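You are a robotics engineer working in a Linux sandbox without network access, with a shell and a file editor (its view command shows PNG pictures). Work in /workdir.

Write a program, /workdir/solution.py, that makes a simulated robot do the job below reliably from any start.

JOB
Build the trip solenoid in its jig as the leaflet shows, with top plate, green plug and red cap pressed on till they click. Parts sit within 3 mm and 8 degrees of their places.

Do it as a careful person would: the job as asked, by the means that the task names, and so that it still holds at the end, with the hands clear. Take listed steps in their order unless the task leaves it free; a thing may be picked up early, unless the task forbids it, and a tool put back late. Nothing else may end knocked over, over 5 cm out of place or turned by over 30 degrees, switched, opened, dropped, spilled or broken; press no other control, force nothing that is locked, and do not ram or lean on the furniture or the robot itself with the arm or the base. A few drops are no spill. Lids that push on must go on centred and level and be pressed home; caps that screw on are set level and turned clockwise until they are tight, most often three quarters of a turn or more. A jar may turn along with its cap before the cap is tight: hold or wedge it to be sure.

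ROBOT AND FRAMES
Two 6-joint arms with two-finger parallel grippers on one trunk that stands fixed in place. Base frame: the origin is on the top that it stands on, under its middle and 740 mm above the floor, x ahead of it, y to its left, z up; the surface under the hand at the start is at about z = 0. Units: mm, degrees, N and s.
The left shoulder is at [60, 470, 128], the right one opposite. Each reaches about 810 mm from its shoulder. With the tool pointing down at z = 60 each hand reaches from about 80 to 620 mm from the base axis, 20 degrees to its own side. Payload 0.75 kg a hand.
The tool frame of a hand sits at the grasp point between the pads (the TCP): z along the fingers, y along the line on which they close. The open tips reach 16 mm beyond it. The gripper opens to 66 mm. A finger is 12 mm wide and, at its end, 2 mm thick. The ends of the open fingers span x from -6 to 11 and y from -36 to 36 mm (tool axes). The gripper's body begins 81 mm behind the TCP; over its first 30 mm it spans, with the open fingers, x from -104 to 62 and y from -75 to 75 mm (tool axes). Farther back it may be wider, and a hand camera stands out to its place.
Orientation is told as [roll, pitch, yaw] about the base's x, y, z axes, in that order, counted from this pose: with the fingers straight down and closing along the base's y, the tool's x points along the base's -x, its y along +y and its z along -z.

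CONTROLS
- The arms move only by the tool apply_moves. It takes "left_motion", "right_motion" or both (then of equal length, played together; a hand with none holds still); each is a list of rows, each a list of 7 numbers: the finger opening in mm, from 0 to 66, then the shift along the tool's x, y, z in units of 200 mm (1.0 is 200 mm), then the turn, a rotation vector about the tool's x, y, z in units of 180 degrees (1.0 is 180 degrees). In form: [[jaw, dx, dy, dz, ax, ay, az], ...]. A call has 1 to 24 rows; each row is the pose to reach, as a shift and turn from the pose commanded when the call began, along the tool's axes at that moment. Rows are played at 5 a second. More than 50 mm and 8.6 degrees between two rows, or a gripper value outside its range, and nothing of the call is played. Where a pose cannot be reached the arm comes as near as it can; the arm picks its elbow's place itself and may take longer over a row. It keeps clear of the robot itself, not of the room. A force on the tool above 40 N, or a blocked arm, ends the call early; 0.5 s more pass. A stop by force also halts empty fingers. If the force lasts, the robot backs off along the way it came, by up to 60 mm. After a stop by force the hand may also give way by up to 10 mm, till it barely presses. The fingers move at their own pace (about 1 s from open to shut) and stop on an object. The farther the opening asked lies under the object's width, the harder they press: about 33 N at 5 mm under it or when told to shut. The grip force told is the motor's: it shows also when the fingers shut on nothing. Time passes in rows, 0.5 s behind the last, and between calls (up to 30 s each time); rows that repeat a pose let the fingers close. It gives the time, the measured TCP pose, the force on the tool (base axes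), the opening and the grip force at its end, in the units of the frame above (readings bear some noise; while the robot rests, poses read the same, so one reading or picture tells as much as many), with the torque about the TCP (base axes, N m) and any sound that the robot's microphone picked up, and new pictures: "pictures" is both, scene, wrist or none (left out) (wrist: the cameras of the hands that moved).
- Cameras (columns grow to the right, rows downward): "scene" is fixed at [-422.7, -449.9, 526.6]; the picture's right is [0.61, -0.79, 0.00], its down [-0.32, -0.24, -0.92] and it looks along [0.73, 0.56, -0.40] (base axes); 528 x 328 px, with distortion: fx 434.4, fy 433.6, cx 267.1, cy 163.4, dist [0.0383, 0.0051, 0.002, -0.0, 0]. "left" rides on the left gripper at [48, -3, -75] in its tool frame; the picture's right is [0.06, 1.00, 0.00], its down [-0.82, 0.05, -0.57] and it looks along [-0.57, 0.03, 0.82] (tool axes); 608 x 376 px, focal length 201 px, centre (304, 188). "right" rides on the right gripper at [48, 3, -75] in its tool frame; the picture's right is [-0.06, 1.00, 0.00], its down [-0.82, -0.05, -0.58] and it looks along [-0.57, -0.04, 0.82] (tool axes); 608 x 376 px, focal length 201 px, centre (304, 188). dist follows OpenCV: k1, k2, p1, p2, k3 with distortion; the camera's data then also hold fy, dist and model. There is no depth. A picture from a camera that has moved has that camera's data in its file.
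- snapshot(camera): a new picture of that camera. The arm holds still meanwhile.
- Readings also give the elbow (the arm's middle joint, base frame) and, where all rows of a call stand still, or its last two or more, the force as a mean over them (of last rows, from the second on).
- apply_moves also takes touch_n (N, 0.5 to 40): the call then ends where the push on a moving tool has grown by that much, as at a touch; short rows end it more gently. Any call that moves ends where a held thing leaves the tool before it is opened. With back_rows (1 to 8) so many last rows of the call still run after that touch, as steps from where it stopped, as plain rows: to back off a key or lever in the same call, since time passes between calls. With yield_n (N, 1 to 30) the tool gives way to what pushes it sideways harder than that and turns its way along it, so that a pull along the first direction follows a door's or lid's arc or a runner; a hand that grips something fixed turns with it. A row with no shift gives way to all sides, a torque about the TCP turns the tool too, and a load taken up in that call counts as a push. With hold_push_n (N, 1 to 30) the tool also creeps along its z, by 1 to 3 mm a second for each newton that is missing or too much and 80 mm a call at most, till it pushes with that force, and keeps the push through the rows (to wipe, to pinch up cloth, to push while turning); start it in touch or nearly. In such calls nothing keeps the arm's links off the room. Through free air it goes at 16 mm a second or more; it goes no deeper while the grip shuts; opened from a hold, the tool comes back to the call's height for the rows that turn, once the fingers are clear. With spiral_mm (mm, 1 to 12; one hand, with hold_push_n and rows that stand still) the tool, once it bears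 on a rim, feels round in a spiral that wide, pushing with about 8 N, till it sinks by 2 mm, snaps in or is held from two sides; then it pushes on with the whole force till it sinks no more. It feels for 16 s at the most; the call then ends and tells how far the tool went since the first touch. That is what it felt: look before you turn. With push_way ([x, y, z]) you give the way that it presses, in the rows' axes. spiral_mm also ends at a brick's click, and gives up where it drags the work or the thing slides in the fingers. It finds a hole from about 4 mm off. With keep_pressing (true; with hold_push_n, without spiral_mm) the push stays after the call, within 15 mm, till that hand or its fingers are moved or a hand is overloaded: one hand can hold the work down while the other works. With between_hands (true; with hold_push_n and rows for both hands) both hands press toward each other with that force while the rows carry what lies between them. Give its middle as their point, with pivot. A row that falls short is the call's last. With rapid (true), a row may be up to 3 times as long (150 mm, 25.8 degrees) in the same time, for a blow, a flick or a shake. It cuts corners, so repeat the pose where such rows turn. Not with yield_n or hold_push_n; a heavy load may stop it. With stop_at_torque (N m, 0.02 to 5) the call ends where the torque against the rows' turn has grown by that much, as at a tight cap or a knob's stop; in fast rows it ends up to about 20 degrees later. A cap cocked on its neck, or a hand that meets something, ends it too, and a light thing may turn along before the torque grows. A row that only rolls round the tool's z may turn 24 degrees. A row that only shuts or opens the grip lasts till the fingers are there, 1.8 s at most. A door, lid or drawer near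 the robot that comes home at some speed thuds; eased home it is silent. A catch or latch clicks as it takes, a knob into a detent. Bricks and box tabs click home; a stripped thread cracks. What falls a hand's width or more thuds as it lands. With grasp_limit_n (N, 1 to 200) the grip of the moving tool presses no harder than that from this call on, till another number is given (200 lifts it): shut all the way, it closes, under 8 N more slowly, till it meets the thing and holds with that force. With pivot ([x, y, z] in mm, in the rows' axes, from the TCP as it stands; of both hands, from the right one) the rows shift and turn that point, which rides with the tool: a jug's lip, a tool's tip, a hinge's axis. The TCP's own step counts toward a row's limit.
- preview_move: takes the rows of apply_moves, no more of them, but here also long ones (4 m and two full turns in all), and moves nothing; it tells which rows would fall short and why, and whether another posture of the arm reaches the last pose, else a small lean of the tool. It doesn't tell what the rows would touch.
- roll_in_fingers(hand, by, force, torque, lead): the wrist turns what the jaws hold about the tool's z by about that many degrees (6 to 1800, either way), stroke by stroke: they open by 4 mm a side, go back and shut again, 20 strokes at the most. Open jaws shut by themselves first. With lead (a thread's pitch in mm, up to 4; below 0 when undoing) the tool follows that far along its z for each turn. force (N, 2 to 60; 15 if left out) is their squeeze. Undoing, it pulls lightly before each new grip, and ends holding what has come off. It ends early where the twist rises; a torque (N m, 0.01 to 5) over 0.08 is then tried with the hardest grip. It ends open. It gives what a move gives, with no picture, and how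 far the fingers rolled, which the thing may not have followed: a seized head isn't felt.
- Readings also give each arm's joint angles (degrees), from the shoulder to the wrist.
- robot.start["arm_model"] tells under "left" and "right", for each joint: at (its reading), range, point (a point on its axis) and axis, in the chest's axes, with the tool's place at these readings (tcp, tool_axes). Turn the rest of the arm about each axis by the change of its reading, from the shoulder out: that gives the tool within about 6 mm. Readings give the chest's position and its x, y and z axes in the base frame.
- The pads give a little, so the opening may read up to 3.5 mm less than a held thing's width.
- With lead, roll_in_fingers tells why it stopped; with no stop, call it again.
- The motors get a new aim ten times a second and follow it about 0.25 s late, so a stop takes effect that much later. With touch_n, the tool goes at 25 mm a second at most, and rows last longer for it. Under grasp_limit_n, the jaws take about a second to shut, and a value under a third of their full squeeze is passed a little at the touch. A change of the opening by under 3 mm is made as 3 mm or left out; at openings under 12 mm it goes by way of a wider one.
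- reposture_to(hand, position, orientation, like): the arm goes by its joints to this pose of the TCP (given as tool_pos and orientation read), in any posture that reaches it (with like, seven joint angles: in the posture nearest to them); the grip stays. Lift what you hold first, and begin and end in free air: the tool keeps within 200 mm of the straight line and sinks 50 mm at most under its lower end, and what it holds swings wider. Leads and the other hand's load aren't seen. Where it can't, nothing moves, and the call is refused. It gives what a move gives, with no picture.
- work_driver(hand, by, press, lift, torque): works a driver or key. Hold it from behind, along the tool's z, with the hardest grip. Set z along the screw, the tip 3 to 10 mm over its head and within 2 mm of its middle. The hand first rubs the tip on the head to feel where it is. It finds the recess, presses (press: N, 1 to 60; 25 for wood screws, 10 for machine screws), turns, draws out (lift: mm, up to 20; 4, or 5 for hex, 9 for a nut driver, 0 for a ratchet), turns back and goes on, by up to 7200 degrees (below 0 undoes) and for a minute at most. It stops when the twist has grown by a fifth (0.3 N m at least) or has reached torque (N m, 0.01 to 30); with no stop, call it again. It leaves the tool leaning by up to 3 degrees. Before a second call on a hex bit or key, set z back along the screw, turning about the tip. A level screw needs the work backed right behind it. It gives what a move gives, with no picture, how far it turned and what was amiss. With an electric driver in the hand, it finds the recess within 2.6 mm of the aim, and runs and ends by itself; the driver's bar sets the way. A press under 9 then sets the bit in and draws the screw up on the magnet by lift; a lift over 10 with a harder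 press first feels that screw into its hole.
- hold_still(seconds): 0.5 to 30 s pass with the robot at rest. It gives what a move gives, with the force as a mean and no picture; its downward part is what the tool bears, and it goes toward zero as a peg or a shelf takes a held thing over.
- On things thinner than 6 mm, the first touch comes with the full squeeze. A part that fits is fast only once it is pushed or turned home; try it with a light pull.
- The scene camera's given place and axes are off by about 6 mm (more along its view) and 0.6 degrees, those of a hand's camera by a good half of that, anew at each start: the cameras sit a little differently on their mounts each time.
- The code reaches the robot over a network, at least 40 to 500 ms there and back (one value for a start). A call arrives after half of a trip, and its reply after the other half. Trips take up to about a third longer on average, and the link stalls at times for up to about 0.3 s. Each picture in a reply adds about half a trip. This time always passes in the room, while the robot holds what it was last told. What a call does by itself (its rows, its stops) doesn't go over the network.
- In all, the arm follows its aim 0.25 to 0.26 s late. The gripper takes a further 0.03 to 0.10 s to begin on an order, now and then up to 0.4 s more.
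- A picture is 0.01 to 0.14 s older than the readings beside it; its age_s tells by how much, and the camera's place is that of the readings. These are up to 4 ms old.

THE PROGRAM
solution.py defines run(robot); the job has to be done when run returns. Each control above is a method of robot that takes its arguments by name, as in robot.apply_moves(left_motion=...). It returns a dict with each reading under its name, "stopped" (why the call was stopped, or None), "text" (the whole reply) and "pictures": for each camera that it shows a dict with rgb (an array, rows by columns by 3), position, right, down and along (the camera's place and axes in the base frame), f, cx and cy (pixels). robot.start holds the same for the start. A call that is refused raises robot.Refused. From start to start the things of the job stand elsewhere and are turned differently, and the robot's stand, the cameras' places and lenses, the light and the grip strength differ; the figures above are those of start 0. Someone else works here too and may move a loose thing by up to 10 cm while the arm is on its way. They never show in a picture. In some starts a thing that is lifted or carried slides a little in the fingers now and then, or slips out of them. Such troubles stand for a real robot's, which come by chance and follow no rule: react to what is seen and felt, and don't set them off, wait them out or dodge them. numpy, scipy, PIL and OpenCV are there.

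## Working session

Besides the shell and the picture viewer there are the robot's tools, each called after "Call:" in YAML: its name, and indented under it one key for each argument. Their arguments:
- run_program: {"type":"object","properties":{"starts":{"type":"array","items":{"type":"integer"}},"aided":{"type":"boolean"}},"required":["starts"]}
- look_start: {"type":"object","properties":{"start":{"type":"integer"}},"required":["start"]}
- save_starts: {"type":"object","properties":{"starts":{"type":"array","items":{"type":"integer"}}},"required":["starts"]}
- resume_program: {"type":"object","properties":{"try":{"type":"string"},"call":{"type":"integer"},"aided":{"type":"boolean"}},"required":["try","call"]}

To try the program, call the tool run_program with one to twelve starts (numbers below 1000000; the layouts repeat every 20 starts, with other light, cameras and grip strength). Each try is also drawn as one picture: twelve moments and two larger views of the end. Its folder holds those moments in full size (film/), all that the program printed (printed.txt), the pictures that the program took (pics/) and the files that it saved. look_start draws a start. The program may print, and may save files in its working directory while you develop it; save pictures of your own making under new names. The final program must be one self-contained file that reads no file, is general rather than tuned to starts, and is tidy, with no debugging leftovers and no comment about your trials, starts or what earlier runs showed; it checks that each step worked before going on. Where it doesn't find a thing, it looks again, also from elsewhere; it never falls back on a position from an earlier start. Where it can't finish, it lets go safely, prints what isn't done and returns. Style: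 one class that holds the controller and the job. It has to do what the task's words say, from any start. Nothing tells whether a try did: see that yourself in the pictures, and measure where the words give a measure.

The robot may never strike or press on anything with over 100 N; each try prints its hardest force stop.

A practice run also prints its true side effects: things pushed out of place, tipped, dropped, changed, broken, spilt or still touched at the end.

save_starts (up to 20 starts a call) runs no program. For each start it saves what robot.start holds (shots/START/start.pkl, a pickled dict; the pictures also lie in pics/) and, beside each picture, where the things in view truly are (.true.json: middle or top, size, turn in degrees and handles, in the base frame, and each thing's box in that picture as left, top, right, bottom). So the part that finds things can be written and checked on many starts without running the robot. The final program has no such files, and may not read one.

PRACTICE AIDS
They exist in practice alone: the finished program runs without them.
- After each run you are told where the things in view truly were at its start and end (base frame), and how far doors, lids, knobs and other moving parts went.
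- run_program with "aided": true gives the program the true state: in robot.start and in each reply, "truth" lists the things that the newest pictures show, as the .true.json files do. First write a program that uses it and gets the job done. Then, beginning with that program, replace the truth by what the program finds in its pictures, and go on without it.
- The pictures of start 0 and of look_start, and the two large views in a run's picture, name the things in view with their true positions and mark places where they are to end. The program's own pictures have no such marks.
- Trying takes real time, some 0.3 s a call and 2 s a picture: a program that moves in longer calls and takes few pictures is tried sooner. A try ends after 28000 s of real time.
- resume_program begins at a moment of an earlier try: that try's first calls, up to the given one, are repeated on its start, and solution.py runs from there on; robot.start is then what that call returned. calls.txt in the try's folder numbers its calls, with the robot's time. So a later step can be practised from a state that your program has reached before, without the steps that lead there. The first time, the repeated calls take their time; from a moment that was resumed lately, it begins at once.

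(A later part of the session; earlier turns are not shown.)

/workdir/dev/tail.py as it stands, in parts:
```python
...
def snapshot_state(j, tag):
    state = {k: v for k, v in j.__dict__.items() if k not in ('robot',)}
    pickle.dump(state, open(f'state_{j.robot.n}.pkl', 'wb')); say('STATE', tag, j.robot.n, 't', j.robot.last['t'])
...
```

```bash
cd /workdir && sed -i "s/if k not in ('robot',)}/if k not in ('robot', 'prepare')}/" dev/tail.py && dev/build.sh body_lost 037_start203 125 && cat src/a_geometry.py src/b_consts.py
```

```text
"""Builds the trip solenoid in its jig, guided by the two hand cameras.

Units are millimetres and degrees. A pose is a 4 x 4 matrix, a twist is a shift followed by a
rotation vector, and a shape is a list of convex pieces and of edges.
"""
import itertools
from contextlib import suppress
from types import SimpleNamespace as Record

import cv2
import numpy as np
from scipy.optimize import least_squares
from scipy.spatial import ConvexHull
from scipy.spatial.transform import Rotation

inv, norm = np.linalg.inv, np.linalg.norm
X, Y, Z = np.eye(3)
ORIGIN = np.zeros(3)
MAT, RED, GREEN, YELLOW, ORANGE, DARK, PALE, STEEL, MIRROR = range(9)
HIDDEN = 7


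# ---------------------------------------------------------------------------------- poses

def pose(position=ORIGIN, turn=ORIGIN):
    matrix = np.eye(4)
    matrix[:3, :3] = cv2.Rodrigues(np.radians(turn, dtype=float))[0]
    matrix[:3, 3] = position
    return matrix


def turn_of(matrix):
    return np.degrees(cv2.Rodrigues(matrix[:3, :3])[0].ravel())


def carry(matrix, points):
    return np.asarray(points) @ matrix[:3, :3].T + matrix[:3, 3]


def nudged(matrix, twist, pivot):
    return pose(pivot + twist[:3], twist[3:]) @ pose(-pivot) @ matrix


def gap(start, goal, point=ORIGIN):
    """The twist from one pose to another, taken at a point that rides with them."""
    return np.r_[carry(goal, point) - carry(start, point), turn_of(goal @ inv(start))]


def angle(a, b):
    return np.degrees(np.arctan2(norm(np.cross(a, b)), np.dot(a, b)))


def swing(a, b):
    """The least rotation that takes direction a to direction b."""
    axis = np.cross(a, b)
    return pose(turn=angle(a, b) * (axis / norm(axis) if norm(axis) > 1e-9 else Y))


def grid(x, y, z, step):
    """Points this far apart that fill a box of these half sizes."""
    axes = [np.arange(-int(half / step), int(half / step) + 1) * float(step) for half in (x, y, z)]
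    return np.array(list(itertools.product(*axes)))


def cloud(xs, ys, zs, step):
    """Points at most this far apart that fill a box, its faces included."""
    axes = [np.linspace(low, high, int(np.ceil((high - low) / step)) + 1) for low, high in (xs, ys, zs)]
    return np.array(list(itertools.product(*axes)))


def hand_pose(position, yaw=0.0, pitch=0.0):
    return pose(position, yaw * Z) @ pose(turn=(180 + pitch) * Y)


# --------------------------------------------------------------------------------- shapes

def piece(corners=None, colour=None, points=(), tangents=(), barrel=None):
    planes = None
    if corners is not None:
        corners = np.array(corners, float)
        planes = np.unique(ConvexHull(corners).equations.round(6), axis=0)
    return [Record(corners=corners, planes=planes, colour=colour, barrel=barrel,
                   points=np.reshape(points, (-1, 3)), tangents=np.reshape(tangents, (-1, 3)))]


def stroke(start, end):
    length = norm(np.subtract(end, start))
    points = np.linspace(start, end, max(3, round(length / 1.5 + 0.6)))[1:-1]
    return points, np.tile(np.subtract(end, start) / length, (len(points), 1))


def lines(*corners):
    points, tangents = zip(*map(stroke, corners, corners[1:]))
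    return piece(points=np.vstack(points), tangents=np.vstack(tangents))


def circle(count):
    angles = np.arange(count) * 2 * np.pi / count
    return np.c_[np.cos(angles), np.sin(angles), np.zeros(count)]


def ring(radius, z, x=0.0, y=0.0):
    spokes = circle(max(12, int(5 * radius)))
    return piece(points=radius * spokes + (x, y, z), tangents=np.cross(Z, spokes))


def oblong(xs, ys, z):
    return lines(*[(xs[i], ys[k], z) for i, k in ((0, 0), (0, 1), (1, 1), (1, 0), (0, 0))])


def block(xs, ys, zs, colour=PALE, outline=True):
    corners = np.array(list(itertools.product(xs, ys, zs)), float)
    edges = [stroke(a, b) for a, b in itertools.combinations(corners, 2) if (a != b).sum() == 1]
    return piece(corners, colour, *(map(np.vstack, zip(*edges)) if outline else ()))


def drum(radius, zs, colour, rims=(), sides=True, x=0.0, y=0.0):
    ends = np.array([(x, y, z) for z in zs], float)
    corners = np.vstack([radius * circle(20) + end for end in ends])
    shape = piece(corners, colour, barrel=(ends, radius) if sides else None)
    return sum((ring(radius, z, x, y) for z in rims), shape)


def tube(bore, radius, zs, colour):
    shape, spokes = piece(barrel=(np.outer(zs, Z), radius)), circle(10)
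    for sides in zip(spokes, np.roll(spokes, 1, axis=0)):
        shape += piece([r * side + z * Z for r in (1.03 * bore, radius) for side in sides for z in (0, zs[1])], colour)
    return sum((ring(r, z) for r in (bore, radius) for z in zs), shape)


def placed(shape, matrix):
    back, moved = inv(matrix), []
    for item in shape:
        solid = item.planes is not None
        moved.append(Record(
            corners=carry(matrix, item.corners) if solid else None,
            planes=item.planes @ back if solid else None, colour=item.colour,
            barrel=item.barrel and (carry(matrix, item.barrel[0]), item.barrel[1]),
            points=carry(matrix, item.points), tangents=item.tangents @ matrix[:3, :3].T))
    return moved


def solids(shape):
    return [item for item in shape if item.planes is not None]


def corners_of(shape):
    return np.vstack([item.corners for item in solids(shape)])


def edges_of(shape, viewpoint):
    """Points and tangents along a shape's edges, with the outlines of its round sides."""
    edges = [(item.points, item.tangents) for item in shape]
    for ends, radius in (item.barrel for item in shape if item.barrel):
        axis = (ends[1] - ends[0]) / norm(ends[1] - ends[0])
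        across = np.cross(axis, viewpoint - ends[0])
        cosine = radius / max(norm(across), radius)
        across /= norm(across) + 1e-9
        for side in (1, -1):
            spoke = cosine * np.cross(across, axis) + side * np.sqrt(1 - cosine ** 2) * across
            edges.append(stroke(*(ends + radius * spoke)))
    return map(np.vstack, zip(*edges))


def first_hit(shape, viewpoint, rays, shrink=0.0):
    """How far along each ray the shape is met, in ray lengths, and its colour there."""
    depth, colour = np.full(len(rays), np.inf), np.full(len(rays), MAT)
    for item in solids(shape):
        slope = item.planes[:, :3] @ rays.T + 1e-12
        reach = -(item.planes @ np.r_[viewpoint, 1] + shrink)[:, None] / slope
        enter = np.where(slope < 0, reach, 0).max(0)
        hit = (enter < np.where(slope > 0, reach, np.inf).min(0)) & (enter < depth)
        depth[hit], colour[hit] = enter[hit], item.colour
    return depth, colour


def distance(shape, points):
    """A lower bound on the distance of the nearest point from the shape."""
    return min(((item.planes[:, :3] @ points.T + item.planes[:, 3:]).max(0).min()
                for item in solids(shape)), default=np.inf)


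def base_shape():
    """The jig's base. Its origin is on the table under the solenoid's axis."""
    shape = block((-53.3, 36.2), (-57, 57), (-0.6, 8), ORANGE)
    for side in (1, -1):
        for xs in ((-51.1, -27.5), (9, 33.9)):
            shape += block(xs, (28.5 * side, 36.5 * side), (8, 19.2))
        for xs in ((-51.1, -43.5), (26.45, 33.9)):
            shape += block(xs, (13.3 * side, 28.5 * side), (8, 19.2))
        for x in (-39.15, 20.8):
            shape += ring(5.7, 9, x, 48 * side)
            shape += drum(4.8, (9, 13), DARK, sides=False, x=x, y=48 * side)
    return shape


def yoke_shape():
    """The yoke as it lies in the jig, with its lip at -x."""
    shape = (block((-41.7, 21), (-27, 27), (8.3, 16), outline=False)
             + block((21.3, 25.45), (-21.7, 21.7), (16, 22)) + ring(13.2, 16))
    for z in (8.3, 16):
        shape += lines((-21, -27, z), (-41.7, -27, z), (-41.7, 27, z), (-21, 27, z))
    for side in (1, -1):
        wall = (21.7 * side, 27 * side)
        shape += block((-20.9, 20.9), wall, (16, 63.3)) + block((-7, 7), wall, (62, 70.9))
        shape += ring(2.25, 16, -32.85, 20 * side)
    return shape


def finger_shape():
    """The finger at +y of the tool frame when the hand is shut."""
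    hull = [(x, y, 16.4) for x in (-2.6, 7.2) for y in (-0.2, 2.6)]
    hull += [(-25.6, 6, -46.6), (19, 5, -38.6), (17.2, 23, -28.3), (-20, 23, -28.3),
             (-28, 8, -70), (21, 8, -70), (-28, 48, -70), (21, 48, -62)]
    return (piece(hull, DARK)
            + lines((3.2, 0.02, 16.15), (-2.16, 0.06, 16.26), (-25.01, 6.43, -46.59))
            + lines((7.8, 2.3, 15.3), (16.56, 21.57, -28.32))
            + lines((5.64, 6.25, -38.68), (13.3, 7.28, -47.07))
            + lines((10.99, 8.09, -55.13), (-2.02, 7.79, -55.22)))


def fingers(width):
    shape = placed(FINGER, pose(width / 2 * Y))
    return shape + placed(shape, np.diag([1.0, -1, 1, 1]))


def finger_points(width):
    points = FINGER_POINTS + width / 2 * Y
    return np.vstack([points, points * (1, -1, 1)])


BASE, YOKE = base_shape(), yoke_shape()
JIG = BASE + YOKE
FINGER = finger_shape()
FINGER_POINTS = np.vstack([
    cloud((-2.6 - 0.365 * up, 7.2 + 0.21 * up), (0, 2.6 + 0.46 * up), (16.4 - up, 16.4 - up), 3 + up / 8)
    for up in range(0, 86, 4)])
HAND_POINTS = np.vstack([cloud((-35, 35), (-75, 75), (-130, -75), 14), cloud((-104, -35), (-25, 25), (-135, -81), 14),
                         cloud((30, 62), (-20, 20), (-95, -65), 14), cloud((-40, 40), (-40, 40), (-240, -130), 20)])
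LEAFLET = piece([(x, y, z) for x, z in ((0, 0), (-4, 6), (128, 268), (140, 268), (200, 0)) for y in (-212, 212)], PALE)
POLE = (drum(50, (0, 75), DARK)
        + piece(np.vstack([42 * circle(12) + 75 * Z, 30 * circle(12) + (-130, 0, 600)]), DARK))


def spot(radius, z, colour, y=0.0):
    """A round hole or mark in a face."""
    return drum(radius, (z - 0.05, z + 0.05), colour, (z,), False, y=y)


def patch(xs, ys, z, colour=DARK):
    """An oblong hole in a face."""
    return block(xs, ys, (z - 0.05, z + 0.05), colour, False) + oblong(xs, ys, z)


def plug_shape():
    foot, top = (np.array([(1, 1, 1), (1, -1, 1), (-1, -1, 1), (-1, 1, 1), (1, 1, 1)]) * corner
                 for corner in ((6.5, 11, 0), (5.85, 10.9, 21.8)))
    shape = piece(np.vstack([foot, top]), GREEN) + lines(*foot) + lines(*top)
    shape += patch((-3.9, 3.9), (-8.5, 8.5), 0, GREEN)
    return sum((*map(lines, foot[1:], top[1:]), spot(2.95, 22, MIRROR, -5), spot(2.95, 22, MIRROR, 5)), shape)


def grips(width, z, depth, pitches, yaws=(0,)):
    """Tool poses in a part's frame that put the fingertips this far past the point z on its axis."""
    return [Record(width=width, tool=hand_pose(z * Z, yaw, pitch) @ pose((-1.5, 0, depth - 16.2)))
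            for yaw in yaws for pitch in pitches]


LEANING = (-20, 20)
TURNING = (-140, -130, -90, -50, -40, 40, 50, 90, 130, 140)

# The parts in the leaflet's order. A part's frame has the jig's axes when the part is seated, and
# its origin in the middle of its foot.
#   key: colours, place in the part and area of the patch that it is found by
#   turns: how many turns about its axis leave it alike (0: round)
#   rests: which of its directions can point down on the table, the usual one first
#   gates: heights in the jig at which its foot has to find an opening
#   hover: height in the jig at which it is brought over its seat
#   clicks, felt: whether it has a catch, and whether its height in the hand is checked by touch
#   seating, moving: the grips for putting it in, and further ones for moving and turning it
PARTS = {part.name: part for part in (
    Record(name="core", seat=pose(12 * Z), gates=[16], hover=76, clicks=False, felt=True, turns=0,
           key=([DARK], 12 * Z, (300, 1400)), rests=[-Z, (0.97, 0, 0.24)],
           seating=grips(16, 19, 6, [0]), moving=grips(16, 19, 6, LEANING) + grips(16, 15, 3, TURNING),
           shape=drum(13.05, (0, 2.7), DARK, (2.7,), False) + drum(8, (2.7, 23.3), DARK, (23.3,))
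           + drum(4, (23.3, 29.7), DARK, (29.7,))),
    Record(name="spring", seat=pose(35.6 * Z), gates=[41.8], hover=76, clicks=False, felt=True, turns=0,
           key=([DARK, PALE], 8 * Z, (50, 520)), rests=[-Z, X],
           seating=grips(14, 10, 4, [0]), moving=grips(14, 10, 4, LEANING) + grips(14, 9, 2, TURNING),
           shape=tube(4.85, 6.8, (1.15, 14.7), STEEL)),
    Record(name="coil", seat=pose(16 * Z), gates=[73, 52, 36], hover=82, clicks=False, felt=False, turns=1,
           key=([YELLOW, ORANGE, RED], 30 * Z, (100, 2200)), rests=[-Z, X, Y, -Y, Z, (-0.93, 0, 0.37)],
           seating=grips(42, 34, 6, [0], (-90, 90)),
           moving=grips(42, 36, 6, LEANING + (0,), (0, 90, 180, 270)) + grips(42, 30, 4, TURNING, (0, 90, 180, 270)),
           shape=block((-21, 21), (-21, 21), (0, 3)) + block((-21, 21), (-21, 21), (45, 48))
           + drum(19, (3, 15), ORANGE) + drum(19.2, (15, 33), YELLOW, (15, 33)) + drum(19, (33, 45), ORANGE)
           + spot(8.4, 48, ORANGE) + spot(8.4, 0, ORANGE)
           + block((-38.8, -21), (-11.9, 11.9), (0, 16.2)) + block((-33.8, -26.8), (-7.9, 7.9), (16.2, 22.5), DARK)),
    Record(name="plunger", seat=pose(52 * Z), gates=[64], hover=80, clicks=False, felt=True, turns=0,
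           key=([YELLOW], 35 * Z, (40, 600)), rests=[-Z, X],
           seating=grips(10, 40, 8, [0]), moving=grips(10, 40, 8, LEANING) + grips(16, 14, 3, TURNING),
           shape=drum(7.75, (0, 18.8), MIRROR, (1, 18.8)) + drum(4.9, (18.8, 46.5), YELLOW, (46.5,))
           + drum(3.85, (46.5, 48.2), YELLOW, (48.2,), False)),
    Record(name="plate", seat=pose(65 * Z), gates=[100, 92, 73], hover=109, clicks=True, felt=False, turns=2,
           key=([YELLOW], 14 * Z, (200, 1000)), rests=[-Z, Z],
           seating=grips(25.6, 13, 3.5, [0], range(0, 180, 30)),
           moving=grips(25.6, 13, 2.5, LEANING, range(0, 180, 30)),
           shape=block((-21, 21), (-33, 33), (0, 8), outline=False) + drum(12.7, (8, 16.2), YELLOW, (8, 16.2))
           + oblong((-21, 21), (-33, 33), 8) + oblong((-20.4, 20.4), (-32.4, 32.4), 0)
           + spot(5.5, 16.2, DARK) + spot(5.5, 0, DARK)
           + sum((patch((-7.5, 7.5), ys, z) for ys in ((-27.6, -21.4), (21.4, 27.6)) for z in (0, 8)), [])),
    Record(name="plug", seat=pose((-30.4, 0, 32)), gates=[39.8], hover=52, clicks=True, felt=True, turns=2,
           key=([GREEN], 11 * Z, (200, 1200)), rests=[X, -Z, Z, Y],
           seating=grips(22, 14, 4, [-25]),
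           moving=grips(22, 13, 2, TURNING + LEANING + (0, 70, -70, 110, -110)) + grips(12.5, 12, 1, TURNING, [90]),
           shape=plug_shape()),
    Record(name="cap", seat=pose(90 * Z), gates=[100], hover=109, clicks=True, felt=True, turns=0,
           key=([RED], 10 * Z, (180, 900)), rests=[-Z, X, Z],
           seating=grips(20, 11, 4, [0]), moving=grips(20, 11, 4, LEANING) + grips(20, 9, 2, TURNING),
           shape=drum(9.9, (0, 15.4), RED, (0.4, 15.4)) + drum(8.1, (15.4, 18.3), RED, (18.3,), False)
           + spot(5.4, 0, DARK)))}

FREE_TOPS = ("plug", "cap")  # the parts that fingertips can press on from above
OPEN = 66.0
PADS = np.array([2.0, 0, 12])
PECKS = [0.45 * np.sqrt(k) * np.array([np.cos(2.4 * k), np.sin(2.4 * k), 0]) for k in (0, *range(26))]
SLANTS = [carry(pose(turn=137.5 * k * Z), (np.sqrt(1 - z * z), 0, z)) for k, z in enumerate(np.arange(-0.98, 1, 0.04))]
JOINT_RANGE = np.array([[-170, -90, 22, -150, 10, -170], [170, 79, 163, 150, 123, 170]])
FRICTION = np.array([0.1, 1.1, 0.27, 0.08, 0.1, 0.12])  # degrees of lead at which a joint moves
SCATTER = np.array([0.06, 0.14, 0.14, 0.09, 0.17, 0.08])  # degrees by which it misses its mark
STIFFNESS = np.array([2.7, 3.8, 4.0, 0.9, 1.1, 0.22])  # N m for each further degree
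MAP_ORIGIN, MAP_SIZE = np.array([300, 900]), np.array([1200, 1800])

MAT_TONE = np.array([0.645, 0.73, 0.805], "f4")
# Rows: the colour that a surface has. Columns: the class that its pixels may be given.
RESEMBLANCE = np.array([
    [1.0, 0.0, 0.0, 0.0, 0.0, 0.1, 0.3, 0.0],
    [0.0, 1.0, 0.0, 0.0, 0.4, 0.2, 0.1, 0.0],
    [0.0, 0.0, 1.0, 0.1, 0.0, 0.3, 0.0, 0.0],
    [0.0, 0.0, 0.2, 1.0, 0.6, 0.3, 0.3, 0.0],
    [0.0, 0.9, 0.0, 0.6, 1.0, 0.8, 0.2, 0.0],
    [0.1, 0.3, 0.3, 0.1, 0.1, 1.0, 0.2, 0.0],
    [0.3, 0.0, 0.0, 0.3, 0.2, 0.3, 1.0, 0.0],
    [0.1, 0.0, 0.0, 0.1, 0.1, 0.9, 1.0, 0.0],
    [0.8, 0.0, 0.0, 0.2, 0.1, 0.8, 1.0, 0.0]], "f4")
```

Call:
resume_program:
  try: "037_start203"
  call: 154
  aided: true

```text
start 203: the program ran to its end; ended at 745 s after 147 calls; force stops 0; side effects: none; picture: runs/039_start203/film.png
truly, at the start (base frame, mm): iron core middle [149.0, 104.0, 16.0], turned 14.0 degrees; return spring middle [337.0, 121.0, 8.0], turned -165.0 degrees; solenoid coil middle [312.0, 199.0, 24.0], turned 176.0 degrees; solenoid plunger middle [293.0, 130.0, 24.0], turned 119.0 degrees; top plate middle [105.0, -124.0, 8.0], turned -163.0 degrees; terminal plug middle [274.0, -36.0, 7.0], turned 30.0 degrees; striker cap middle [417.0, 191.0, 9.0], turned -47.0 degrees; solenoid yoke middle [342.0, 50.0, 41.0], turned -90.0 degrees; leaflet middle [572.0, 102.0, 133.0], turned -88.0 degrees
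truly, at the end (base frame, mm): solenoid coil middle [341.0, 50.0, 40.0], turned -90.0 degrees; top plate middle [350.0, 50.0, 73.0], turned -90.0 degrees; terminal plug middle [319.0, 50.0, 43.0], turned 91.0 degrees; striker cap middle [350.0, 50.0, 99.0], turned -32.0 degrees; solenoid yoke middle [342.0, 50.0, 41.0], turned -90.0 degrees
Trying again: the left arm was stopped (stopped in row 6 (left hand): the held thing left the tool; the commanded pose is now the measured one)
The solenoid is built.
calls 301 t 744.9 cpu 46 seated ['core', 'spring', 'coil', 'plunger', 'plate', 'plug', 'cap']
```

```bash
cd /workdir && cat dev/tr.sh; W=190 dev/tr.sh 039_start203 150 225
```

```text
#!/bin/bash
# tr.sh RUN FROM TO [pattern] [exclude]
awk -v a=$2 -v b=$3 '{n=substr($1,2)+0} n>=a && n<=b' /workdir/runs/$1/trace.txt | grep -E "${4:-.}" | grep -vE "${5:-settle|travel|jig \[|stops so far: [0-9]+, the hardest at [0-9]+ N$}" | sed -E 's/np.float64\(([^)]*)\)/\1/g; s/ +/ /g; s/\.0([],])/\1/g; s/\[ /[/g' | cut -c1-${W:-170}
[154] STATE plate 154 t 362.1
[157] cand plate [(0.73, 278, 24), (0.72, 278, 37)]
[158] EXAMINE plate [277.84 23.63 0.05] -> None [] truth@158 [278, 30, 18] z[0, 36] tilt31 yaw-105.0
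[159] EXAMINE plate [277.73 36.77 0.05] -> None [] truth@159 [278, 30, 18] z[0, 36] tilt31 yaw-105.0
[161] ASKEW plate [277.84 23.63 0.05] -> [277.28 29.23 18.77] tilt 31 [[0.85, 0.85, 0.85], [0.88, 0.88, 0.88]] truth@161 [278, 30, 18] z[0, 36] tilt31 yaw-105.0
[161] CALIB [349.75 48.97] [0.36 -0.01 0.17 -0.79 0.36 2.23] [0.24 -1.04 1.16 0.76 -1.74 3.48] 16
[161] PLAN plate left [290. 240. 0.05] cost 7.2 tilt 11
[164] track plate [282.43 28.73 9.87] moved [1.14 0.47 -1.95 0.04] score 0.94 sup 0.99/269 truth@164 [278, 30, 18] z[0, 36] tilt31 yaw-105.0
[165] track plate [282.25 28.85 9.96] moved [-0.18 0.12 0.08 -0.07] score 0.94 sup 0.99/247 truth@165 [278, 30, 18] z[0, 36] tilt31 yaw-105.0
[166] track plate [282.2 28.91 9.96] moved [-0.05 0.06 -0. -0.01] score 0.90 sup 0.95/233 truth@166 [278, 30, 18] z[0, 36] tilt31 yaw-105.0
[168] hold w25.4 [-3.03 -0.06 26.58] axis [19.86 0.43] d [-0.02 -0.02 -0.08 0.4 0.08 -0.33] sup 0.91/217 truth@168 [278, 30, 18] z[0, 35] tilt31 yaw-104.0
[169] hold w25.4 [-3.06 -0.08 26.49] axis [19.99 0.57] d [-0.03 -0.01 -0.09 0.15 -0.13 -0.02] sup 0.94/218 truth@169 [277, 32, 47] z[29, 64] tilt30 yaw-104.0
[170] hold w25.4 [-2.79 -0.04 26.72] axis [19.72 0.47] d [0.27 0.04 0.23 0.49 0.3 -1.63] sup 0.91/219 truth@170 [290, 239, 62] z[53, 70] tilt1 yaw-118.0
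[174] descend 5.9 to -4.5 short 3.5 xy [-0.19 -0.32 0.29 0.25 -0.02] F [0.4 -0.3 -1. ]
[175] descend -0.9 to -7.5 short 6.5 xy [0.02 -0.52 0.29 0.25 -0.02] F [-2.9 1.9 5.1]
[178] let_go plate truth@178 [291, 239, 8] z[0, 16] tilt0 yaw-120.0
[178] track plate [290.02 238.88 -1.86] moved [0.01 -0.6 -1.91 0.13] score 0.92 sup 0.95/263 truth@178 [291, 239, 8] z[0, 16] tilt0 yaw-120.0
[178] CALIB [349.75 48.97] [0.36 -0.01 0.17 -0.79 0.36 2.23] [0.24 -1.04 1.16 0.76 -1.74 3.48] 16
[178] PLAN plate left seats cost 2.0 tilt 0
[179] track plate [289.82 238.59 -1.13] moved [-0.2 -0.89 -1.18 0.17] score 0.91 sup 0.95/317 truth@179 [291, 239, 8] z[0, 16] tilt0 yaw-120.0
[180] track plate [289.8 239.05 -1.17] moved [-0.02 0.46 -0.04 0. ] score 0.90 sup 0.97/285 truth@180 [291, 239, 8] z[0, 16] tilt0 yaw-120.0
[181] track plate [289.62 239.06 -0.94] moved [-0.17 0.02 0.23 0.08] score 0.87 sup 0.97/276 truth@181 [291, 239, 8] z[0, 16] tilt0 yaw-120.0
[183] hold w25.4 [1.23 -0.01 26.58] axis [0.57 -0.05] d [0.22 -0.07 0.05 0.16 -0.1 0.07] sup 0.96/253 truth@183 [291, 239, 8] z[0, 16] tilt0 yaw-120.0
[184] TEXT stopped in row 6 (left hand): the held thing left the tool; the commanded pose is now the measured one
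[184] play SETBACK the left arm was stopped (stopped in row 6 (left hand): the held thing left the tool; the commanded pose is now the measured one)
[184] advance SETBACK the left arm was stopped (stopped in row 6 (left hand): the held thing left the tool; the commanded pose is now the measured one)
[189] cand plate [(0.89, 291, 238), (0.88, 288, 239)]
[192] EXAMINE plate [290.73 238.22 0.05] -> [289.75 238.35 0.08] up [-0. -0. 1.] [{2: 0.54, 0: 0.87}, {2: 0.75, 0: 0.9}] truth@192 [291, 239, 8] z[0, 16] tilt0 yaw-120.0
[192] CALIB [349.75 48.97] [0.36 -0.01 0.17 -0.79 0.36 2.23] [0.24 -1.04 1.16 0.76 -1.74 3.48] 16
[192] PLAN plate left seats cost 2.0 tilt 0
[193] track plate [289.57 238.24 -1.05] moved [-0.18 -0.11 -1.13 -0.05] score 0.92 sup 0.97/315 truth@193 [291, 239, 8] z[0, 16] tilt0 yaw-120.0
[194] track plate [289.45 238.26 -1.1 ] moved [-0.12 0.02 -0.06 0.01] score 0.91 sup 0.97/286 truth@194 [291, 239, 8] z[0, 16] tilt0 yaw-120.0
[195] track plate [289.08 238.6 -0.77] moved [-0.38 0.33 0.33 0.03] score 0.89 sup 0.99/277 truth@195 [291, 239, 8] z[0, 16] tilt0 yaw-120.0
[198] hold w25.4 [0.83 -0.13 26.72] axis [0.12 0.18] d [-0.14 -0.1 0.08 0.08 0.04 0.01] sup 0.96/252 truth@198 [291, 238, 8] z[0, 16] tilt0 yaw-120.0
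[199] hold w25.4 [0.83 -0.04 26.78] axis [0.11 -0.16] d [-0. 0.09 0.06 -0.34 0.02 -0.11] sup 0.96/253 truth@199 [289, 239, 40] z[31, 48] tilt0 yaw-120.0
[200] hold w25.4 [0.84 0.01 26.77] axis [0.04 0.05] d [0.02 0.05 -0.01 0.21 0.06 -0. ] sup 0.91/252 truth@200 [350, 51, 115] z[107, 123] tilt0 yaw-90.0
[202] hold w25.4 [0.86 0.01 26.77] axis [-0.1 0.01] d [0.02 -0. 0.01 -0.04 0.14 -0.07] sup 0.93/252 truth@202 [351, 49, 112] z[104, 120] tilt0 yaw-90.0
[203] descend 103.3 to 95.4 short -1.9 xy [0.45 -0.24 1.12 0.77 0.04] F [6.2 -10.4 1.3]
[203] THREAD plate 100 at 93.1 calls 2
[210] hold w25.4 [0.83 0.02 26.78] axis [-0.01 0.03] d [-0.03 0.01 0.01 0.02 -0.08 -0.07] sup 0.93/252 truth@210 [351, 49, 103] z[95, 111] tilt0 yaw-90.0
[211] descend 93.9 to 87.1 short -2.0 xy [-0.63 0.68 1.02 0.83 -0.19] F [-2.1 3.1 -6.7]
[211] THREAD plate 92 at 85.0 calls 8
[212] feed 76 at 76.1 calls 1 [0.47 0.29 -0.12 -0.03 0.06] F [-3.3 4.9 -2.7]
[213] hold w25.4 [0.84 -0.05 26.76] axis [-0.05 0.08] d [0.01 -0.06 -0.02 0.05 0.04 0.05] sup 0.90/237 truth@213 [351, 49, 85] z[76, 93] tilt0 yaw-90.0
[214] descend 76.2 to 68.5 short -0.0 xy [-0.22 0.44 0.41 0.64 0.09] F [1.1 -0.5 -4. ]
[214] THREAD plate 73 at 68.0 calls 2
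[215] descend 68.5 to 61.0 short 4.6 xy [0.22 -0.17 0.37 0.77 -0.01] F [3.4 -7.8 2.2]
[216] lean 10 moved [-0.14 0.12 -0.31] F [5.8 -9.5 16.6] w 25.4
[217] lean 13 moved [-0.55 0.62 0.01] F [1.4 -1.7 16.3] w 25.4
[218] lean 16 moved [-0.14 0.22 -0.19] F [0.7 0.8 16.1] w 25.4
[219] lean 19 moved [-0.16 0.29 -2.19] F [0.6 -3.1 16.7] w 25.7
[220] TEXT heard: snap
[220] lean 22 moved [0.22 -0.46 -1.1 ] F [0.3 -1.1 21.5] w 25.4
[223] let_go plate truth@223 [350, 50, 73] z[65, 81] tilt0 yaw-90.0
[223] STATE plug 223 t 564.2
```

```bash
cd /workdir && cat src/c_arms.py src/d_vision.py
```

```text
class Unfinished(Exception):
    """A step that cannot be done."""


class Setback(Exception):
    """A try that went wrong and may be made again."""


class Overload(Setback):
    """A move that the force limit has stopped."""


class SolenoidBuilder:
    """Arm control, vision, planning and the assembly steps."""

    def __init__(self, robot):
        self.robot = robot
        self.arms = [self.make_arm(name) for name in ("left", "right")]
        self.jig = self.leaflet = self.subject = None
        self.loose, self.lost, self.seated = {}, {}, {}
        self.sightings = []
        self.clicked = self.troubled = False

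    # ------------------------------------------------------------------------- kinematics

    def make_arm(self, name):
        """An arm's links, camera mount and state, from what the robot tells at the start."""
        start = self.robot.start
        model = start["arm_model"][name]
        shoulder, elbow, wrist = np.array(model["point"])[[1, 3, 5]]
        arm = Record(name=name, side=np.sign(shoulder[1]), jaw=OPEN, held=None, parked=False,
                     shoulder=shoulder + start["chest position"], offsets=np.zeros(6), friction=FRICTION,
                     links=(norm(elbow - shoulder), norm(wrist - elbow), norm(model["tcp"] - wrist)))
        self.read(arm, start)
        self.resync(arm)
        picture = start["pictures"][name]
        axes = np.array([picture[key] for key in ("right", "down", "along")]).T
        camera = pose(picture["position"], Rotation.from_matrix(axes).as_rotvec(degrees=True))
        arm.mount = inv(self.forward(arm, arm.q)) @ camera
        return arm

    @staticmethod
    def forward(arm, q):
        upper, fore, hand = arm.links
        return (pose(arm.shoulder, q[0] * Z) @ pose(turn=q[1] * Y) @ pose(upper * Z, q[2] * Y)
                @ pose(fore * Z, q[3] * Z) @ pose(turn=q[4] * Y) @ pose(hand * Z, q[5] * Z))

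    @staticmethod
    def inverse(arm, tool):
        """Waist, shoulder, elbow, forearm roll, wrist and spin angles for a tool pose."""
        upper, fore, hand = arm.links
        wrist = carry(tool, -hand * Z) - arm.shoulder
        bend = np.arccos(np.clip((wrist @ wrist - upper ** 2 - fore ** 2) / (2 * upper * fore), -1, 1))
        lean = (np.arctan2(norm(wrist[:2]), wrist[2])
                - np.arctan2(fore * np.sin(bend), upper + fore * np.cos(bend)))
        q = np.degrees([np.arctan2(wrist[1], wrist[0]), lean, bend])
        rest = (pose(turn=q[0] * Z) @ pose(turn=(q[1] + q[2]) * Y))[:3, :3].T @ tool[:3, :3]
        return np.r_[q, np.degrees([np.arctan2(rest[1, 2], rest[0, 2]), np.arccos(min(1, rest[2, 2])),
                                    np.arctan2(rest[2, 1], -rest[2, 0])])]

    def tool(self, arm, q=None):
        """Where the tool truly is when the joints read q."""
        return self.forward(arm, (arm.q if q is None else q) + arm.offsets)

    def joints(self, arm, tool):
        """The joint readings that put the tool there, or None out of reach."""
        q = self.inverse(arm, tool) - arm.offsets
        return q if ((q > JOINT_RANGE[0]) & (q < JOINT_RANGE[1])).all() else None

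    def jacobian(self, arm, point):
        now = self.tool(arm)
        return np.array([gap(now, self.tool(arm, arm.q + step), point) for step in 0.1 * np.eye(6)]).T / 0.1

    # ------------------------------------------------------------------------ arm control

    def read(self, arm, reply):
        turn = Rotation.from_euler("xyz", reply[arm.name + "_orientation"], degrees=True)
        tool = pose(reply[arm.name + "_tool_pos"], turn.as_rotvec(degrees=True)) @ hand_pose(ORIGIN)
        arm.q = self.inverse(arm, tool)
        arm.width = reply[arm.name + "_width"]
        arm.force = np.array(reply[arm.name + "_wrist_force"])

    @staticmethod
    def resync(arm):
        """Starts the book-keeping of the commanded pose afresh from the readings."""
        arm.aim, arm.sag = arm.q.copy(), np.zeros(6)
        arm.doubt = np.array([np.diag([1.0, (0.25 * width) ** 2]) for width in FRICTION])

    def ask(self, control, **arguments):
        """Calls one of the robot's controls and listens for a click."""
        try:
            reply = control(**arguments)
        except self.robot.Refused as refusal:
            raise Setback(f"a call was refused: {refusal}") from None
        sounds = reply["text"].partition("heard")[2]
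        self.clicked |= "snap" in sounds or "click" in sounds
        return reply

    def play(self, arm, aims, picture=False):
        """Commands these joint angles, one a row, and returns the last reply."""
        rows, before = [], arm.aim
        for aim in aims:
            step = gap(self.forward(arm, before), self.forward(arm, aim))
            count = int(max(norm(step[:3]) / 45, norm(step[3:]) / 8)) + 1
            rows += list(np.linspace(before, aim, count + 1)[1:])
            before = aim
        while rows:
            batch, rows = rows[:24], rows[24:]
            back = inv(self.forward(arm, arm.aim))
            steps = [back @ self.forward(arm, aim) for aim in batch]
            motion = [np.r_[arm.jaw, step[:3, 3] / 200, turn_of(step) / 180].tolist() for step in steps]
            reply = self.ask(self.robot.apply_moves, **{arm.name + "_motion": motion},
                             pictures="wrist" if picture and not rows else "none")
            arm.aim = batch[-1]
            self.read(arm, reply)
            if reply["stopped"]:
                self.resync(arm)
                trouble = Overload if "force" in reply["stopped"] else Setback
                raise trouble(f"the {arm.name} arm was stopped ({reply['stopped']})")
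        return reply

    def drive(self, arm, path, picture=False, free=True):
        """Leads the joint readings along a path.

        A joint moves only once its command is ahead of it by its sag and its friction. That lead
        is added for each joint that is to move, and learnt anew from every move through free air.
        """
        start, before, heading, aims = arm.q, arm.q, np.zeros(6), []
        for q in path:
            heading = np.where(abs(q - before) > 0.015, np.sign(q - before), heading)
            aims.append(q + arm.sag + heading * arm.friction)
            before = q
        # The robot skips a very small step. A step inside the shoulder's friction makes it count.
        last, rest = aims[-1], aims[-1].copy()
        rest[1] = before[1] + arm.sag[1] - 0.4 * arm.friction[1] * (heading[1] or np.sign(arm.aim - arm.q - arm.sag)[1])
        if not heading[1]:
            for aim in aims:
                aim[1] = arm.aim[1]
        reply = self.play(arm, aims + [last] * int(abs(heading[1])) + [rest] * (3 if picture else 2), picture)
        if free:
            self.learn(arm, last - arm.q, heading, abs(arm.q - start)[1:5].max())
        return self.shot(arm, reply) if picture else None

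    @staticmethod
    def learn(arm, lead, heading, travelled):
        """A Kalman step on each joint's sag and friction, from the lead that it came to rest with."""
        arm.doubt = arm.doubt + np.multiply.outer((SCATTER * (0.15 + 0.15 * travelled)) ** 2, np.diag([1, 0.05]))
        rule = np.c_[np.maximum(abs(heading), FRICTION < 2 * SCATTER), heading]
        spread = np.einsum("jab,jb->ja", arm.doubt, rule)
        gain = spread / ((spread * rule).sum(1) + SCATTER ** 2)[:, None]
        surprise = lead - arm.sag - heading * arm.friction
        arm.sag = arm.sag + gain[:, 0] * surprise
        arm.friction = np.clip(arm.friction + gain[:, 1] * surprise, 0.4 * FRICTION, 2 * FRICTION)
        arm.doubt = arm.doubt - gain[:, :, None] * spread[:, None]

    def straight(self, arm, start, goal, stride=30.0):
        """Joint readings along a straight line of the tool, easing in at its end; None if it has gaps."""
        end = self.joints(arm, goal)
        if end is None:
            return None
        first = self.tool(arm, start)[:3, 3]
        count = int(max(norm(goal[:3, 3] - first) / stride, abs(end - start).max() / 7)) + 1
        path = []
        for share in np.r_[np.arange(0.7, count - 0.5), count - 0.15] / count:
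            tool = self.tool(arm, start + share * (end - start))
            tool[:3, 3] = first + share * (goal[:3, 3] - first)
            q = self.joints(arm, tool)
            path.append(start + share * (end - start) if q is None else q)
        return path + [end]

    def slide(self, arm, goal, stride=8.0, picture=False, free=True):
        path = self.straight(arm, arm.q, goal, stride)
        if path is None:
            raise Setback(f"the {arm.name} arm cannot reach a pose")
        return self.drive(arm, path, picture, free)

    def grip(self, arm, jaw, picture=False):
        arm.jaw = float(jaw)
        reply = self.play(arm, [arm.aim] * 4, picture)
        return self.shot(arm, reply) if picture else None

    # ------------------------------------------------------------------------------ vision

    @staticmethod
    def shot(arm, reply):
        picture = reply["pictures"][arm.name]
        return Record(arm=arm, q=arm.q, width=arm.width, rgb=picture["rgb"], focal=picture["f"],
                      centre=np.array([picture["cx"], picture["cy"]]) - 0.5, labels=None, edges=None)

    @staticmethod
    def smoothed(shot):
        return cv2.GaussianBlur(shot.rgb.astype("f4") / 255, (0, 0), 0.6)

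    @staticmethod
    def tones(shot):
        return cv2.GaussianBlur(np.sqrt(shot.rgb.astype("f4") / 255), (0, 0), 0.8)

    def labels(self, shot):
        """Each pixel's colour class, judged against the mat's own tint."""
        if shot.labels is None:
            tones = self.tones(shot) + 0.01
            some = tones[::4, ::4].reshape(-1, 3)
            mat = some[(some[:, 2] > 1.1 * some[:, 0]) & (some[:, 2] > 0.55)]
            if len(mat) > 100:
                tones *= MAT_TONE / np.median(mat, 0)
            red, green, blue = np.log(tones).transpose(2, 0, 1)
            u, v = red - green + 0.06, green - blue + 0.05
            hue, vivid = np.degrees(np.arctan2(v, u)), np.hypot(u, v) > 0.24
            shot.labels = np.select(
                [tones.max(2) < 0.42, vivid & (abs(hue) < 20), vivid & (hue >= 20) & (hue < 55),
                 vivid & (hue >= 55) & (hue < 110), vivid & (hue >= 110), tones.max(2) < 0.55,
                 u + v > -0.02], [DARK, RED, ORANGE, YELLOW, GREEN, DARK, PALE], MAT).astype("u1")
            view = self.view(shot)
            shot.labels[self.cover(view, view.fingers)] = HIDDEN
            shot.labels[[0, -1]] = shot.labels[:, [0, -1]] = HIDDEN
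        return shot.labels

    def edge_maps(self, shot):
        """How clear an edge lies at each pixel, for eight directions of its normal."""
        if shot.edges is None:
            tones, maps = self.tones(shot), []
            dx, dy = cv2.Sobel(tones, -1, 1, 0), cv2.Sobel(tones, -1, 0, 1)
            xx, xy, yy = (cv2.transform(a * b, np.ones((1, 3))) for a, b in ((dx, dx), (dx, dy), (dy, dy)))
            for c, s in circle(16)[:8, :2].tolist():
                maps.append(np.sqrt(abs(c * c * xx + 2 * c * s * xy + s * s * yy)))
            shot.edges = np.array([cv2.GaussianBlur(np.clip(maps[k] - maps[k - 4], 0, 0.4), (0, 0), 1.0) * 600
                                   for k in range(8)]).astype("u1")
        return shot.edges

    def view(self, shot, blockers=(), tool=None):
        """A shot with its camera's pose and with what may stand in the way."""
        tool = self.tool(shot.arm, shot.q) if tool is None else tool
        return Record(shot=shot, camera=tool @ shot.arm.mount, blockers=solids(blockers),
                      fingers=placed(solids(fingers(shot.width)), tool))

    def cover(self, view, shape, margin=1):
        """The pixels that a shape covers."""
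        mask = np.zeros(view.shot.rgb.shape[:2], "u1")
        for item in shape:
            pixels = self.project(view, item.corners)
            if abs(pixels).max() < 30000:
                cv2.fillConvexPoly(mask, cv2.convexHull(pixels.round().astype("i4")), 1)
        return cv2.dilate(mask, np.ones((margin, margin))) > 0

    def labels_at(self, view, pixels):
        labels, (columns, rows) = self.labels(view.shot), np.moveaxis(pixels.round(), -1, 0)
        return labels[rows.clip(0, len(labels) - 1).astype(int), columns.clip(0, labels.shape[1] - 1).astype(int)]

    @staticmethod
    def project(view, points):
        local = carry(inv(view.camera), points)
        return local[..., :2] / np.maximum(local[..., 2:], 1e-3) * view.shot.focal + view.shot.centre

    @staticmethod
    def rays(view, pixels):
        flat = (np.asarray(pixels, float) - view.shot.centre) / view.shot.focal
        return np.c_[flat, np.ones(len(flat))] @ view.camera[:3, :3].T

    @staticmethod
    def framed(view, pixels, margin=3):
        return ((pixels > margin) & (pixels < np.array(view.shot.rgb.shape[1::-1]) - 1 - margin)).all(-1)

    def outline(self, view, shape, every=1):
        """The visible edge points of a shape, with their pixels and their normals in the picture."""
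        eye = view.camera[:3, 3]
        points, tangents = (array[::every] for array in edges_of(shape, eye))
        pixels = self.project(view, points)
        along = self.project(view, points + 0.1 * tangents) - pixels
        seen = self.framed(view, pixels) & (norm(along, axis=1) > 0.01)
        seen[seen] = first_hit(shape, eye, points[seen] - eye, 0.25)[0] > 1
        seen[seen] = first_hit(view.blockers + view.fingers, eye, points[seen] - eye, 0.1)[0] > 1
        along = along[seen] / norm(along[seen], axis=1)[:, None]
        return points[seen], pixels[seen], along[:, ::-1] * (1, -1)

    def search(self, views, shape, guesses, shifts):
        """The guess and shift whose edges match best, as (score, pose)."""
        best = (0.0, guesses[0])
        every = max(1, sum(len(item.points) for item in shape) // 350)
        for guess in guesses:
            total, count = np.zeros(len(shifts)), 8
            for view in views:
                points, _, normals = self.outline(view, placed(shape, guess), every)
                pixels = self.project(view, points + shifts[:, None]).round().astype(int)
                inside = self.framed(view, pixels, 0)
                bins = np.round(np.arctan2(normals[:, 1], normals[:, 0]) * 8 / np.pi).astype(int) % 8
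                total += (self.edge_maps(view.shot)[bins, pixels[..., 1] * inside, pixels[..., 0] * inside]
                          * inside).sum(1)
                count += len(points)
            if total.max() / count > best[0]:
                best = (total.max() / count, pose(shifts[total.argmax()]) @ guess)
        return best

    @staticmethod
    def nearest_edges(image, pixels, normals, reach):
        """Along each normal: how far off the likeliest edge lies, and its contrast."""
        steps = np.arange(-reach - 1.5, reach + 1.6, 0.5)
        profile = 0
        for aside in (-1, 0, 1):
            at = (pixels + aside * normals[:, ::-1] * (1, -1))[:, None] + steps[:, None] * normals[:, None]
            profile += cv2.remap(image, at.astype("f4"), None, cv2.INTER_CUBIC, borderMode=cv2.BORDER_REPLICATE) / 3
        contrast = norm(profile[:, 2:] - profile[:, :-2], axis=2) / np.sqrt(4 * profile.mean((1, 2))[:, None] + 0.02)
        before, middle, after, steps = contrast[:, :-2], contrast[:, 1:-1], contrast[:, 2:], steps[2:-2]
        merit = (middle > before) * (middle >= after) * np.sqrt(middle) * np.exp(-1.4 * (steps / reach) ** 2)
        peak = np.arange(len(pixels)), merit.argmax(1)
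        bend = np.minimum(before[peak] - 2 * middle[peak] + after[peak], -1e-6)
        return (steps[peak[1]] + np.clip(0.25 * (before[peak] - after[peak]) / bend, -0.5, 0.5),
                middle[peak] * (merit[peak] > 0))

    def fit(self, views, shape, guess, spread, pivot, prior=None, reaches=(4, 3, 2, 2, 1.5, 1.5)):
        """Fits a shape's pose to the edges in the views.

        Spread is how far the twist about the pivot may stray from the prior. The result holds the
        pose, the weight of the evidence on that twist, and the share of edge points confirmed.
        """
        prior = guess if prior is None else prior
        stiffness = np.diag(np.asarray(spread, float) ** -2)
        point, images = carry(inv(prior), pivot), [self.smoothed(view.shot) for view in views]
        result = Record(pose=guess, weight=np.zeros((6, 6)), support=0.0, count=0)
        for turn, reach in enumerate(reaches):
            if turn % 3 == 0:
                body = placed(shape, result.pose)
                outlines = [self.outline(view, body) for view in views]
                outlines = [(carry(inv(result.pose), points), normals) for points, _, normals in outlines]
            centre, rows = carry(result.pose, point), []
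            for view, image, (points, normals) in zip(views, images, outlines):
                if len(points):
                    points = carry(result.pose, points)
                    pixels = self.project(view, points)
                    slope = np.array([((self.project(view, points + 0.01 * axis) - pixels) * normals).sum(1)
                                      for axis in (X, Y, Z)]).T / 0.01
                    rows.append(np.column_stack([slope, np.radians(np.cross(points - centre, slope)),
                                                 *self.nearest_edges(image, pixels, normals, reach)]))
            if not rows:
                break
            rows = np.vstack(rows)
            slopes, offsets, trust = rows[:, :6], rows[:, 6], np.clip((rows[:, 7] - 0.012) / 0.05, 0, 1)
            twist, strayed = np.zeros(6), gap(prior, result.pose, point)
            for _ in range(4):
                weights = trust / (1 + ((offsets - slopes @ twist) / (0.3 * reach)) ** 2)
                result.weight = slopes.T @ (slopes * weights[:, None])
                twist = np.linalg.solve(result.weight + stiffness,
                                        slopes.T @ (weights * offsets) - stiffness @ strayed)
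            result.pose = nudged(result.pose, twist, centre)
            result.support = np.mean((abs(offsets - slopes @ twist) < 0.7) & (trust > 0.1))
            result.count = len(rows)
        return result

    def likeness(self, view, shape, slack):
        """Matches a shape's colours, and the mat round it, up to slack mm from where it is put.

        Gives the score from 0 to 1, the best level shift, and the pixels that show the shape.
        """
        corners, eye = corners_of(shape), view.camera[:3, 3]
        outermost = self.project(view, corners)
        if not self.framed(view, outermost.mean(0), -30) or np.ptp(outermost) > 2000:
            return 0.0, ORIGIN, 0.0
        margin = 2 + 0.15 * np.ptp(outermost, axis=0).min()
        low, high = outermost.min(0) - margin, outermost.max(0) + margin
        pixels = low + (high - low) * (grid(1, 1, 0, 1 / 14)[:, :2] + 1) / 2
        rays = self.rays(view, pixels)
        depth, colour = first_hit(shape, eye, rays)
        clear = first_hit(view.blockers, eye, rays)[0] >= depth
        inside = colour != MAT
        groups = (colour[:, None] == np.unique(colour[inside])).astype("f4")
        shares = groups.sum(0) ** 0.6 / (groups.sum(0) ** 0.6).sum()
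        shifts, middle = grid(1, 1, 0, 1 / 6) * slack, corners.mean(0)
        moves = self.project(view, middle + shifts) - self.project(view, middle)
        seen = self.labels_at(view, pixels + moves[:, None])
        agree, shown = RESEMBLANCE[colour, seen] * clear, (seen != HIDDEN) * clear
        scores = (np.exp(np.log(0.05 + 0.95 * (agree @ groups + 1) / (shown @ groups + 2)) @ shares)
                  * np.minimum(1, (shown & inside).sum(1) / (0.6 * inside.sum() + 1))
                  * ((agree * ~inside).sum(1) + 1) / ((shown * ~inside).sum(1) + 2))
        best = (scores - 0.002 * norm(shifts, axis=1) / (slack + 1)).argmax()
        return scores[best], shifts[best], (shown[best] & inside).mean() * np.prod(high - low)

    def blobs(self, view, colours, height, join=1):
        """Patches of these colours as (place at that height, area in square mm)."""
        mask = np.isin(self.labels(view.shot), colours) & ~self.cover(view, view.blockers, 5)
        mask = cv2.morphologyEx(mask.astype("u1"), cv2.MORPH_CLOSE, np.ones((join, join)))
        mask = cv2.morphologyEx(mask, cv2.MORPH_OPEN, np.ones((3, 3)))
        _, _, stats, middles = cv2.connectedComponentsWithStats(mask)
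        eye, rays, pixels = view.camera[:3, 3], self.rays(view, middles[1:]), stats[1:, cv2.CC_STAT_AREA]
        depths = (height - eye[2]) / np.minimum(rays[:, 2], -1e-6)
        areas = pixels * (depths / view.shot.focal) ** 2 / norm(rays, axis=1)
        good = ((pixels >= 10) & (rays[:, 2] < -0.4 * norm(rays, axis=1))
                & (first_hit(view.blockers, eye, rays)[0] > depths))
        return list(zip((eye + depths[:, None] * rays)[good], areas[good]))

    # ------------------------------------------------------------------------- calibration

    def calibrate_mount(self, arm, shots):
        """Finds the camera's true place on the hand from the fingers' edges."""
        shape = [item for item in fingers(shots[0].width) if item.planes is None]
        views = [Record(shot=shot, camera=arm.mount, blockers=[], fingers=[]) for shot in shots]
        _, guess = self.search(views, shape, [np.eye(4)], grid(10, 9, 10, 1.25))
        found = self.fit(views, shape, guess, (4, 4, 4, 0.3, 0.3, 0.3), arm.mount[:3, 3], np.eye(4))
        arm.mount = inv(found.pose) @ arm.mount

    def assembly(self, mount=JIG, but=None):
        """The jig, or the yoke alone, with the parts that sit in it, in the jig's frame."""
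        return sum((placed(PARTS[name].shape, seat) for name, seat in self.seated.items() if name != but), mount)

    def sight_jig(self, shot, blockers=(), guess=None, slack=1.0):
        """The jig's pose as this shot's arm has to take it here; None if it is not seen well.

        A sighting from a new posture is kept for the calibration of the joints.
        """
        view, shape = self.view(shot, blockers), self.assembly()
        prior = guess = self.jig if guess is None else guess
        middle, turns = carry(guess, 30 * Z), [ORIGIN]
        depth = swing(Z, view.camera[:3, 3] - middle)
        shifts = carry(depth, grid(5, 5, 3, 1) * (1, 1, 2 * slack)) * norm(view.camera[:3, 3] - middle) / 140
        if slack > 1:
            guess = pose(self.likeness(view, placed(shape, guess), 6 * slack)[1]) @ guess
            turns = grid(1, 1, 1, 1)[::2] * 0.7 * slack
        _, guess = self.search([view], shape, [nudged(guess, np.r_[ORIGIN, turn], middle) for turn in turns], shifts)
        found = self.fit([view], shape, guess, slack * np.array([5, 5, 5, 1.2, 1.2, 1.2]), middle, prior,
                         (4, 3, 3, 2, 2, 1.5, 1.5))
        if found.support < 0.5 or found.count < 300:
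            return None
        noise = inv(found.weight / 10 + 1e-4 * np.eye(6)) + np.diag([1.2, 1.2, 1.2, 0.4, 0.4, 0.4]) ** 2
        tool = self.tool(shot.arm, shot.q)
        if all(arm is not shot.arm or abs(q - shot.q).max() > 6 for arm, q, _, _ in self.sightings):
            self.sightings.append((shot.arm, shot.q, inv(tool) @ found.pose, inv(np.linalg.cholesky(noise))))
        return found.pose

    def calibrate_joints(self):
        """Solves for the joint offsets of both arms and the jig's place from all sightings."""
        def misfit(values):
            self.arms[0].offsets, self.arms[1].offsets = values[:6], values[6:12]
            self.jig = pose((*values[12:], 0))
            return np.concatenate([values[:12] / 2.5] + [
                weight @ gap(self.jig, self.tool(arm, q) @ seen, 30 * Z) for arm, q, seen, weight in self.sightings])

        start = np.r_[self.arms[0].offsets, self.arms[1].offsets, self.jig[:2, 3]]
        return misfit(least_squares(misfit, start, loss="soft_l1", f_scale=2, max_nfev=12).x)
```

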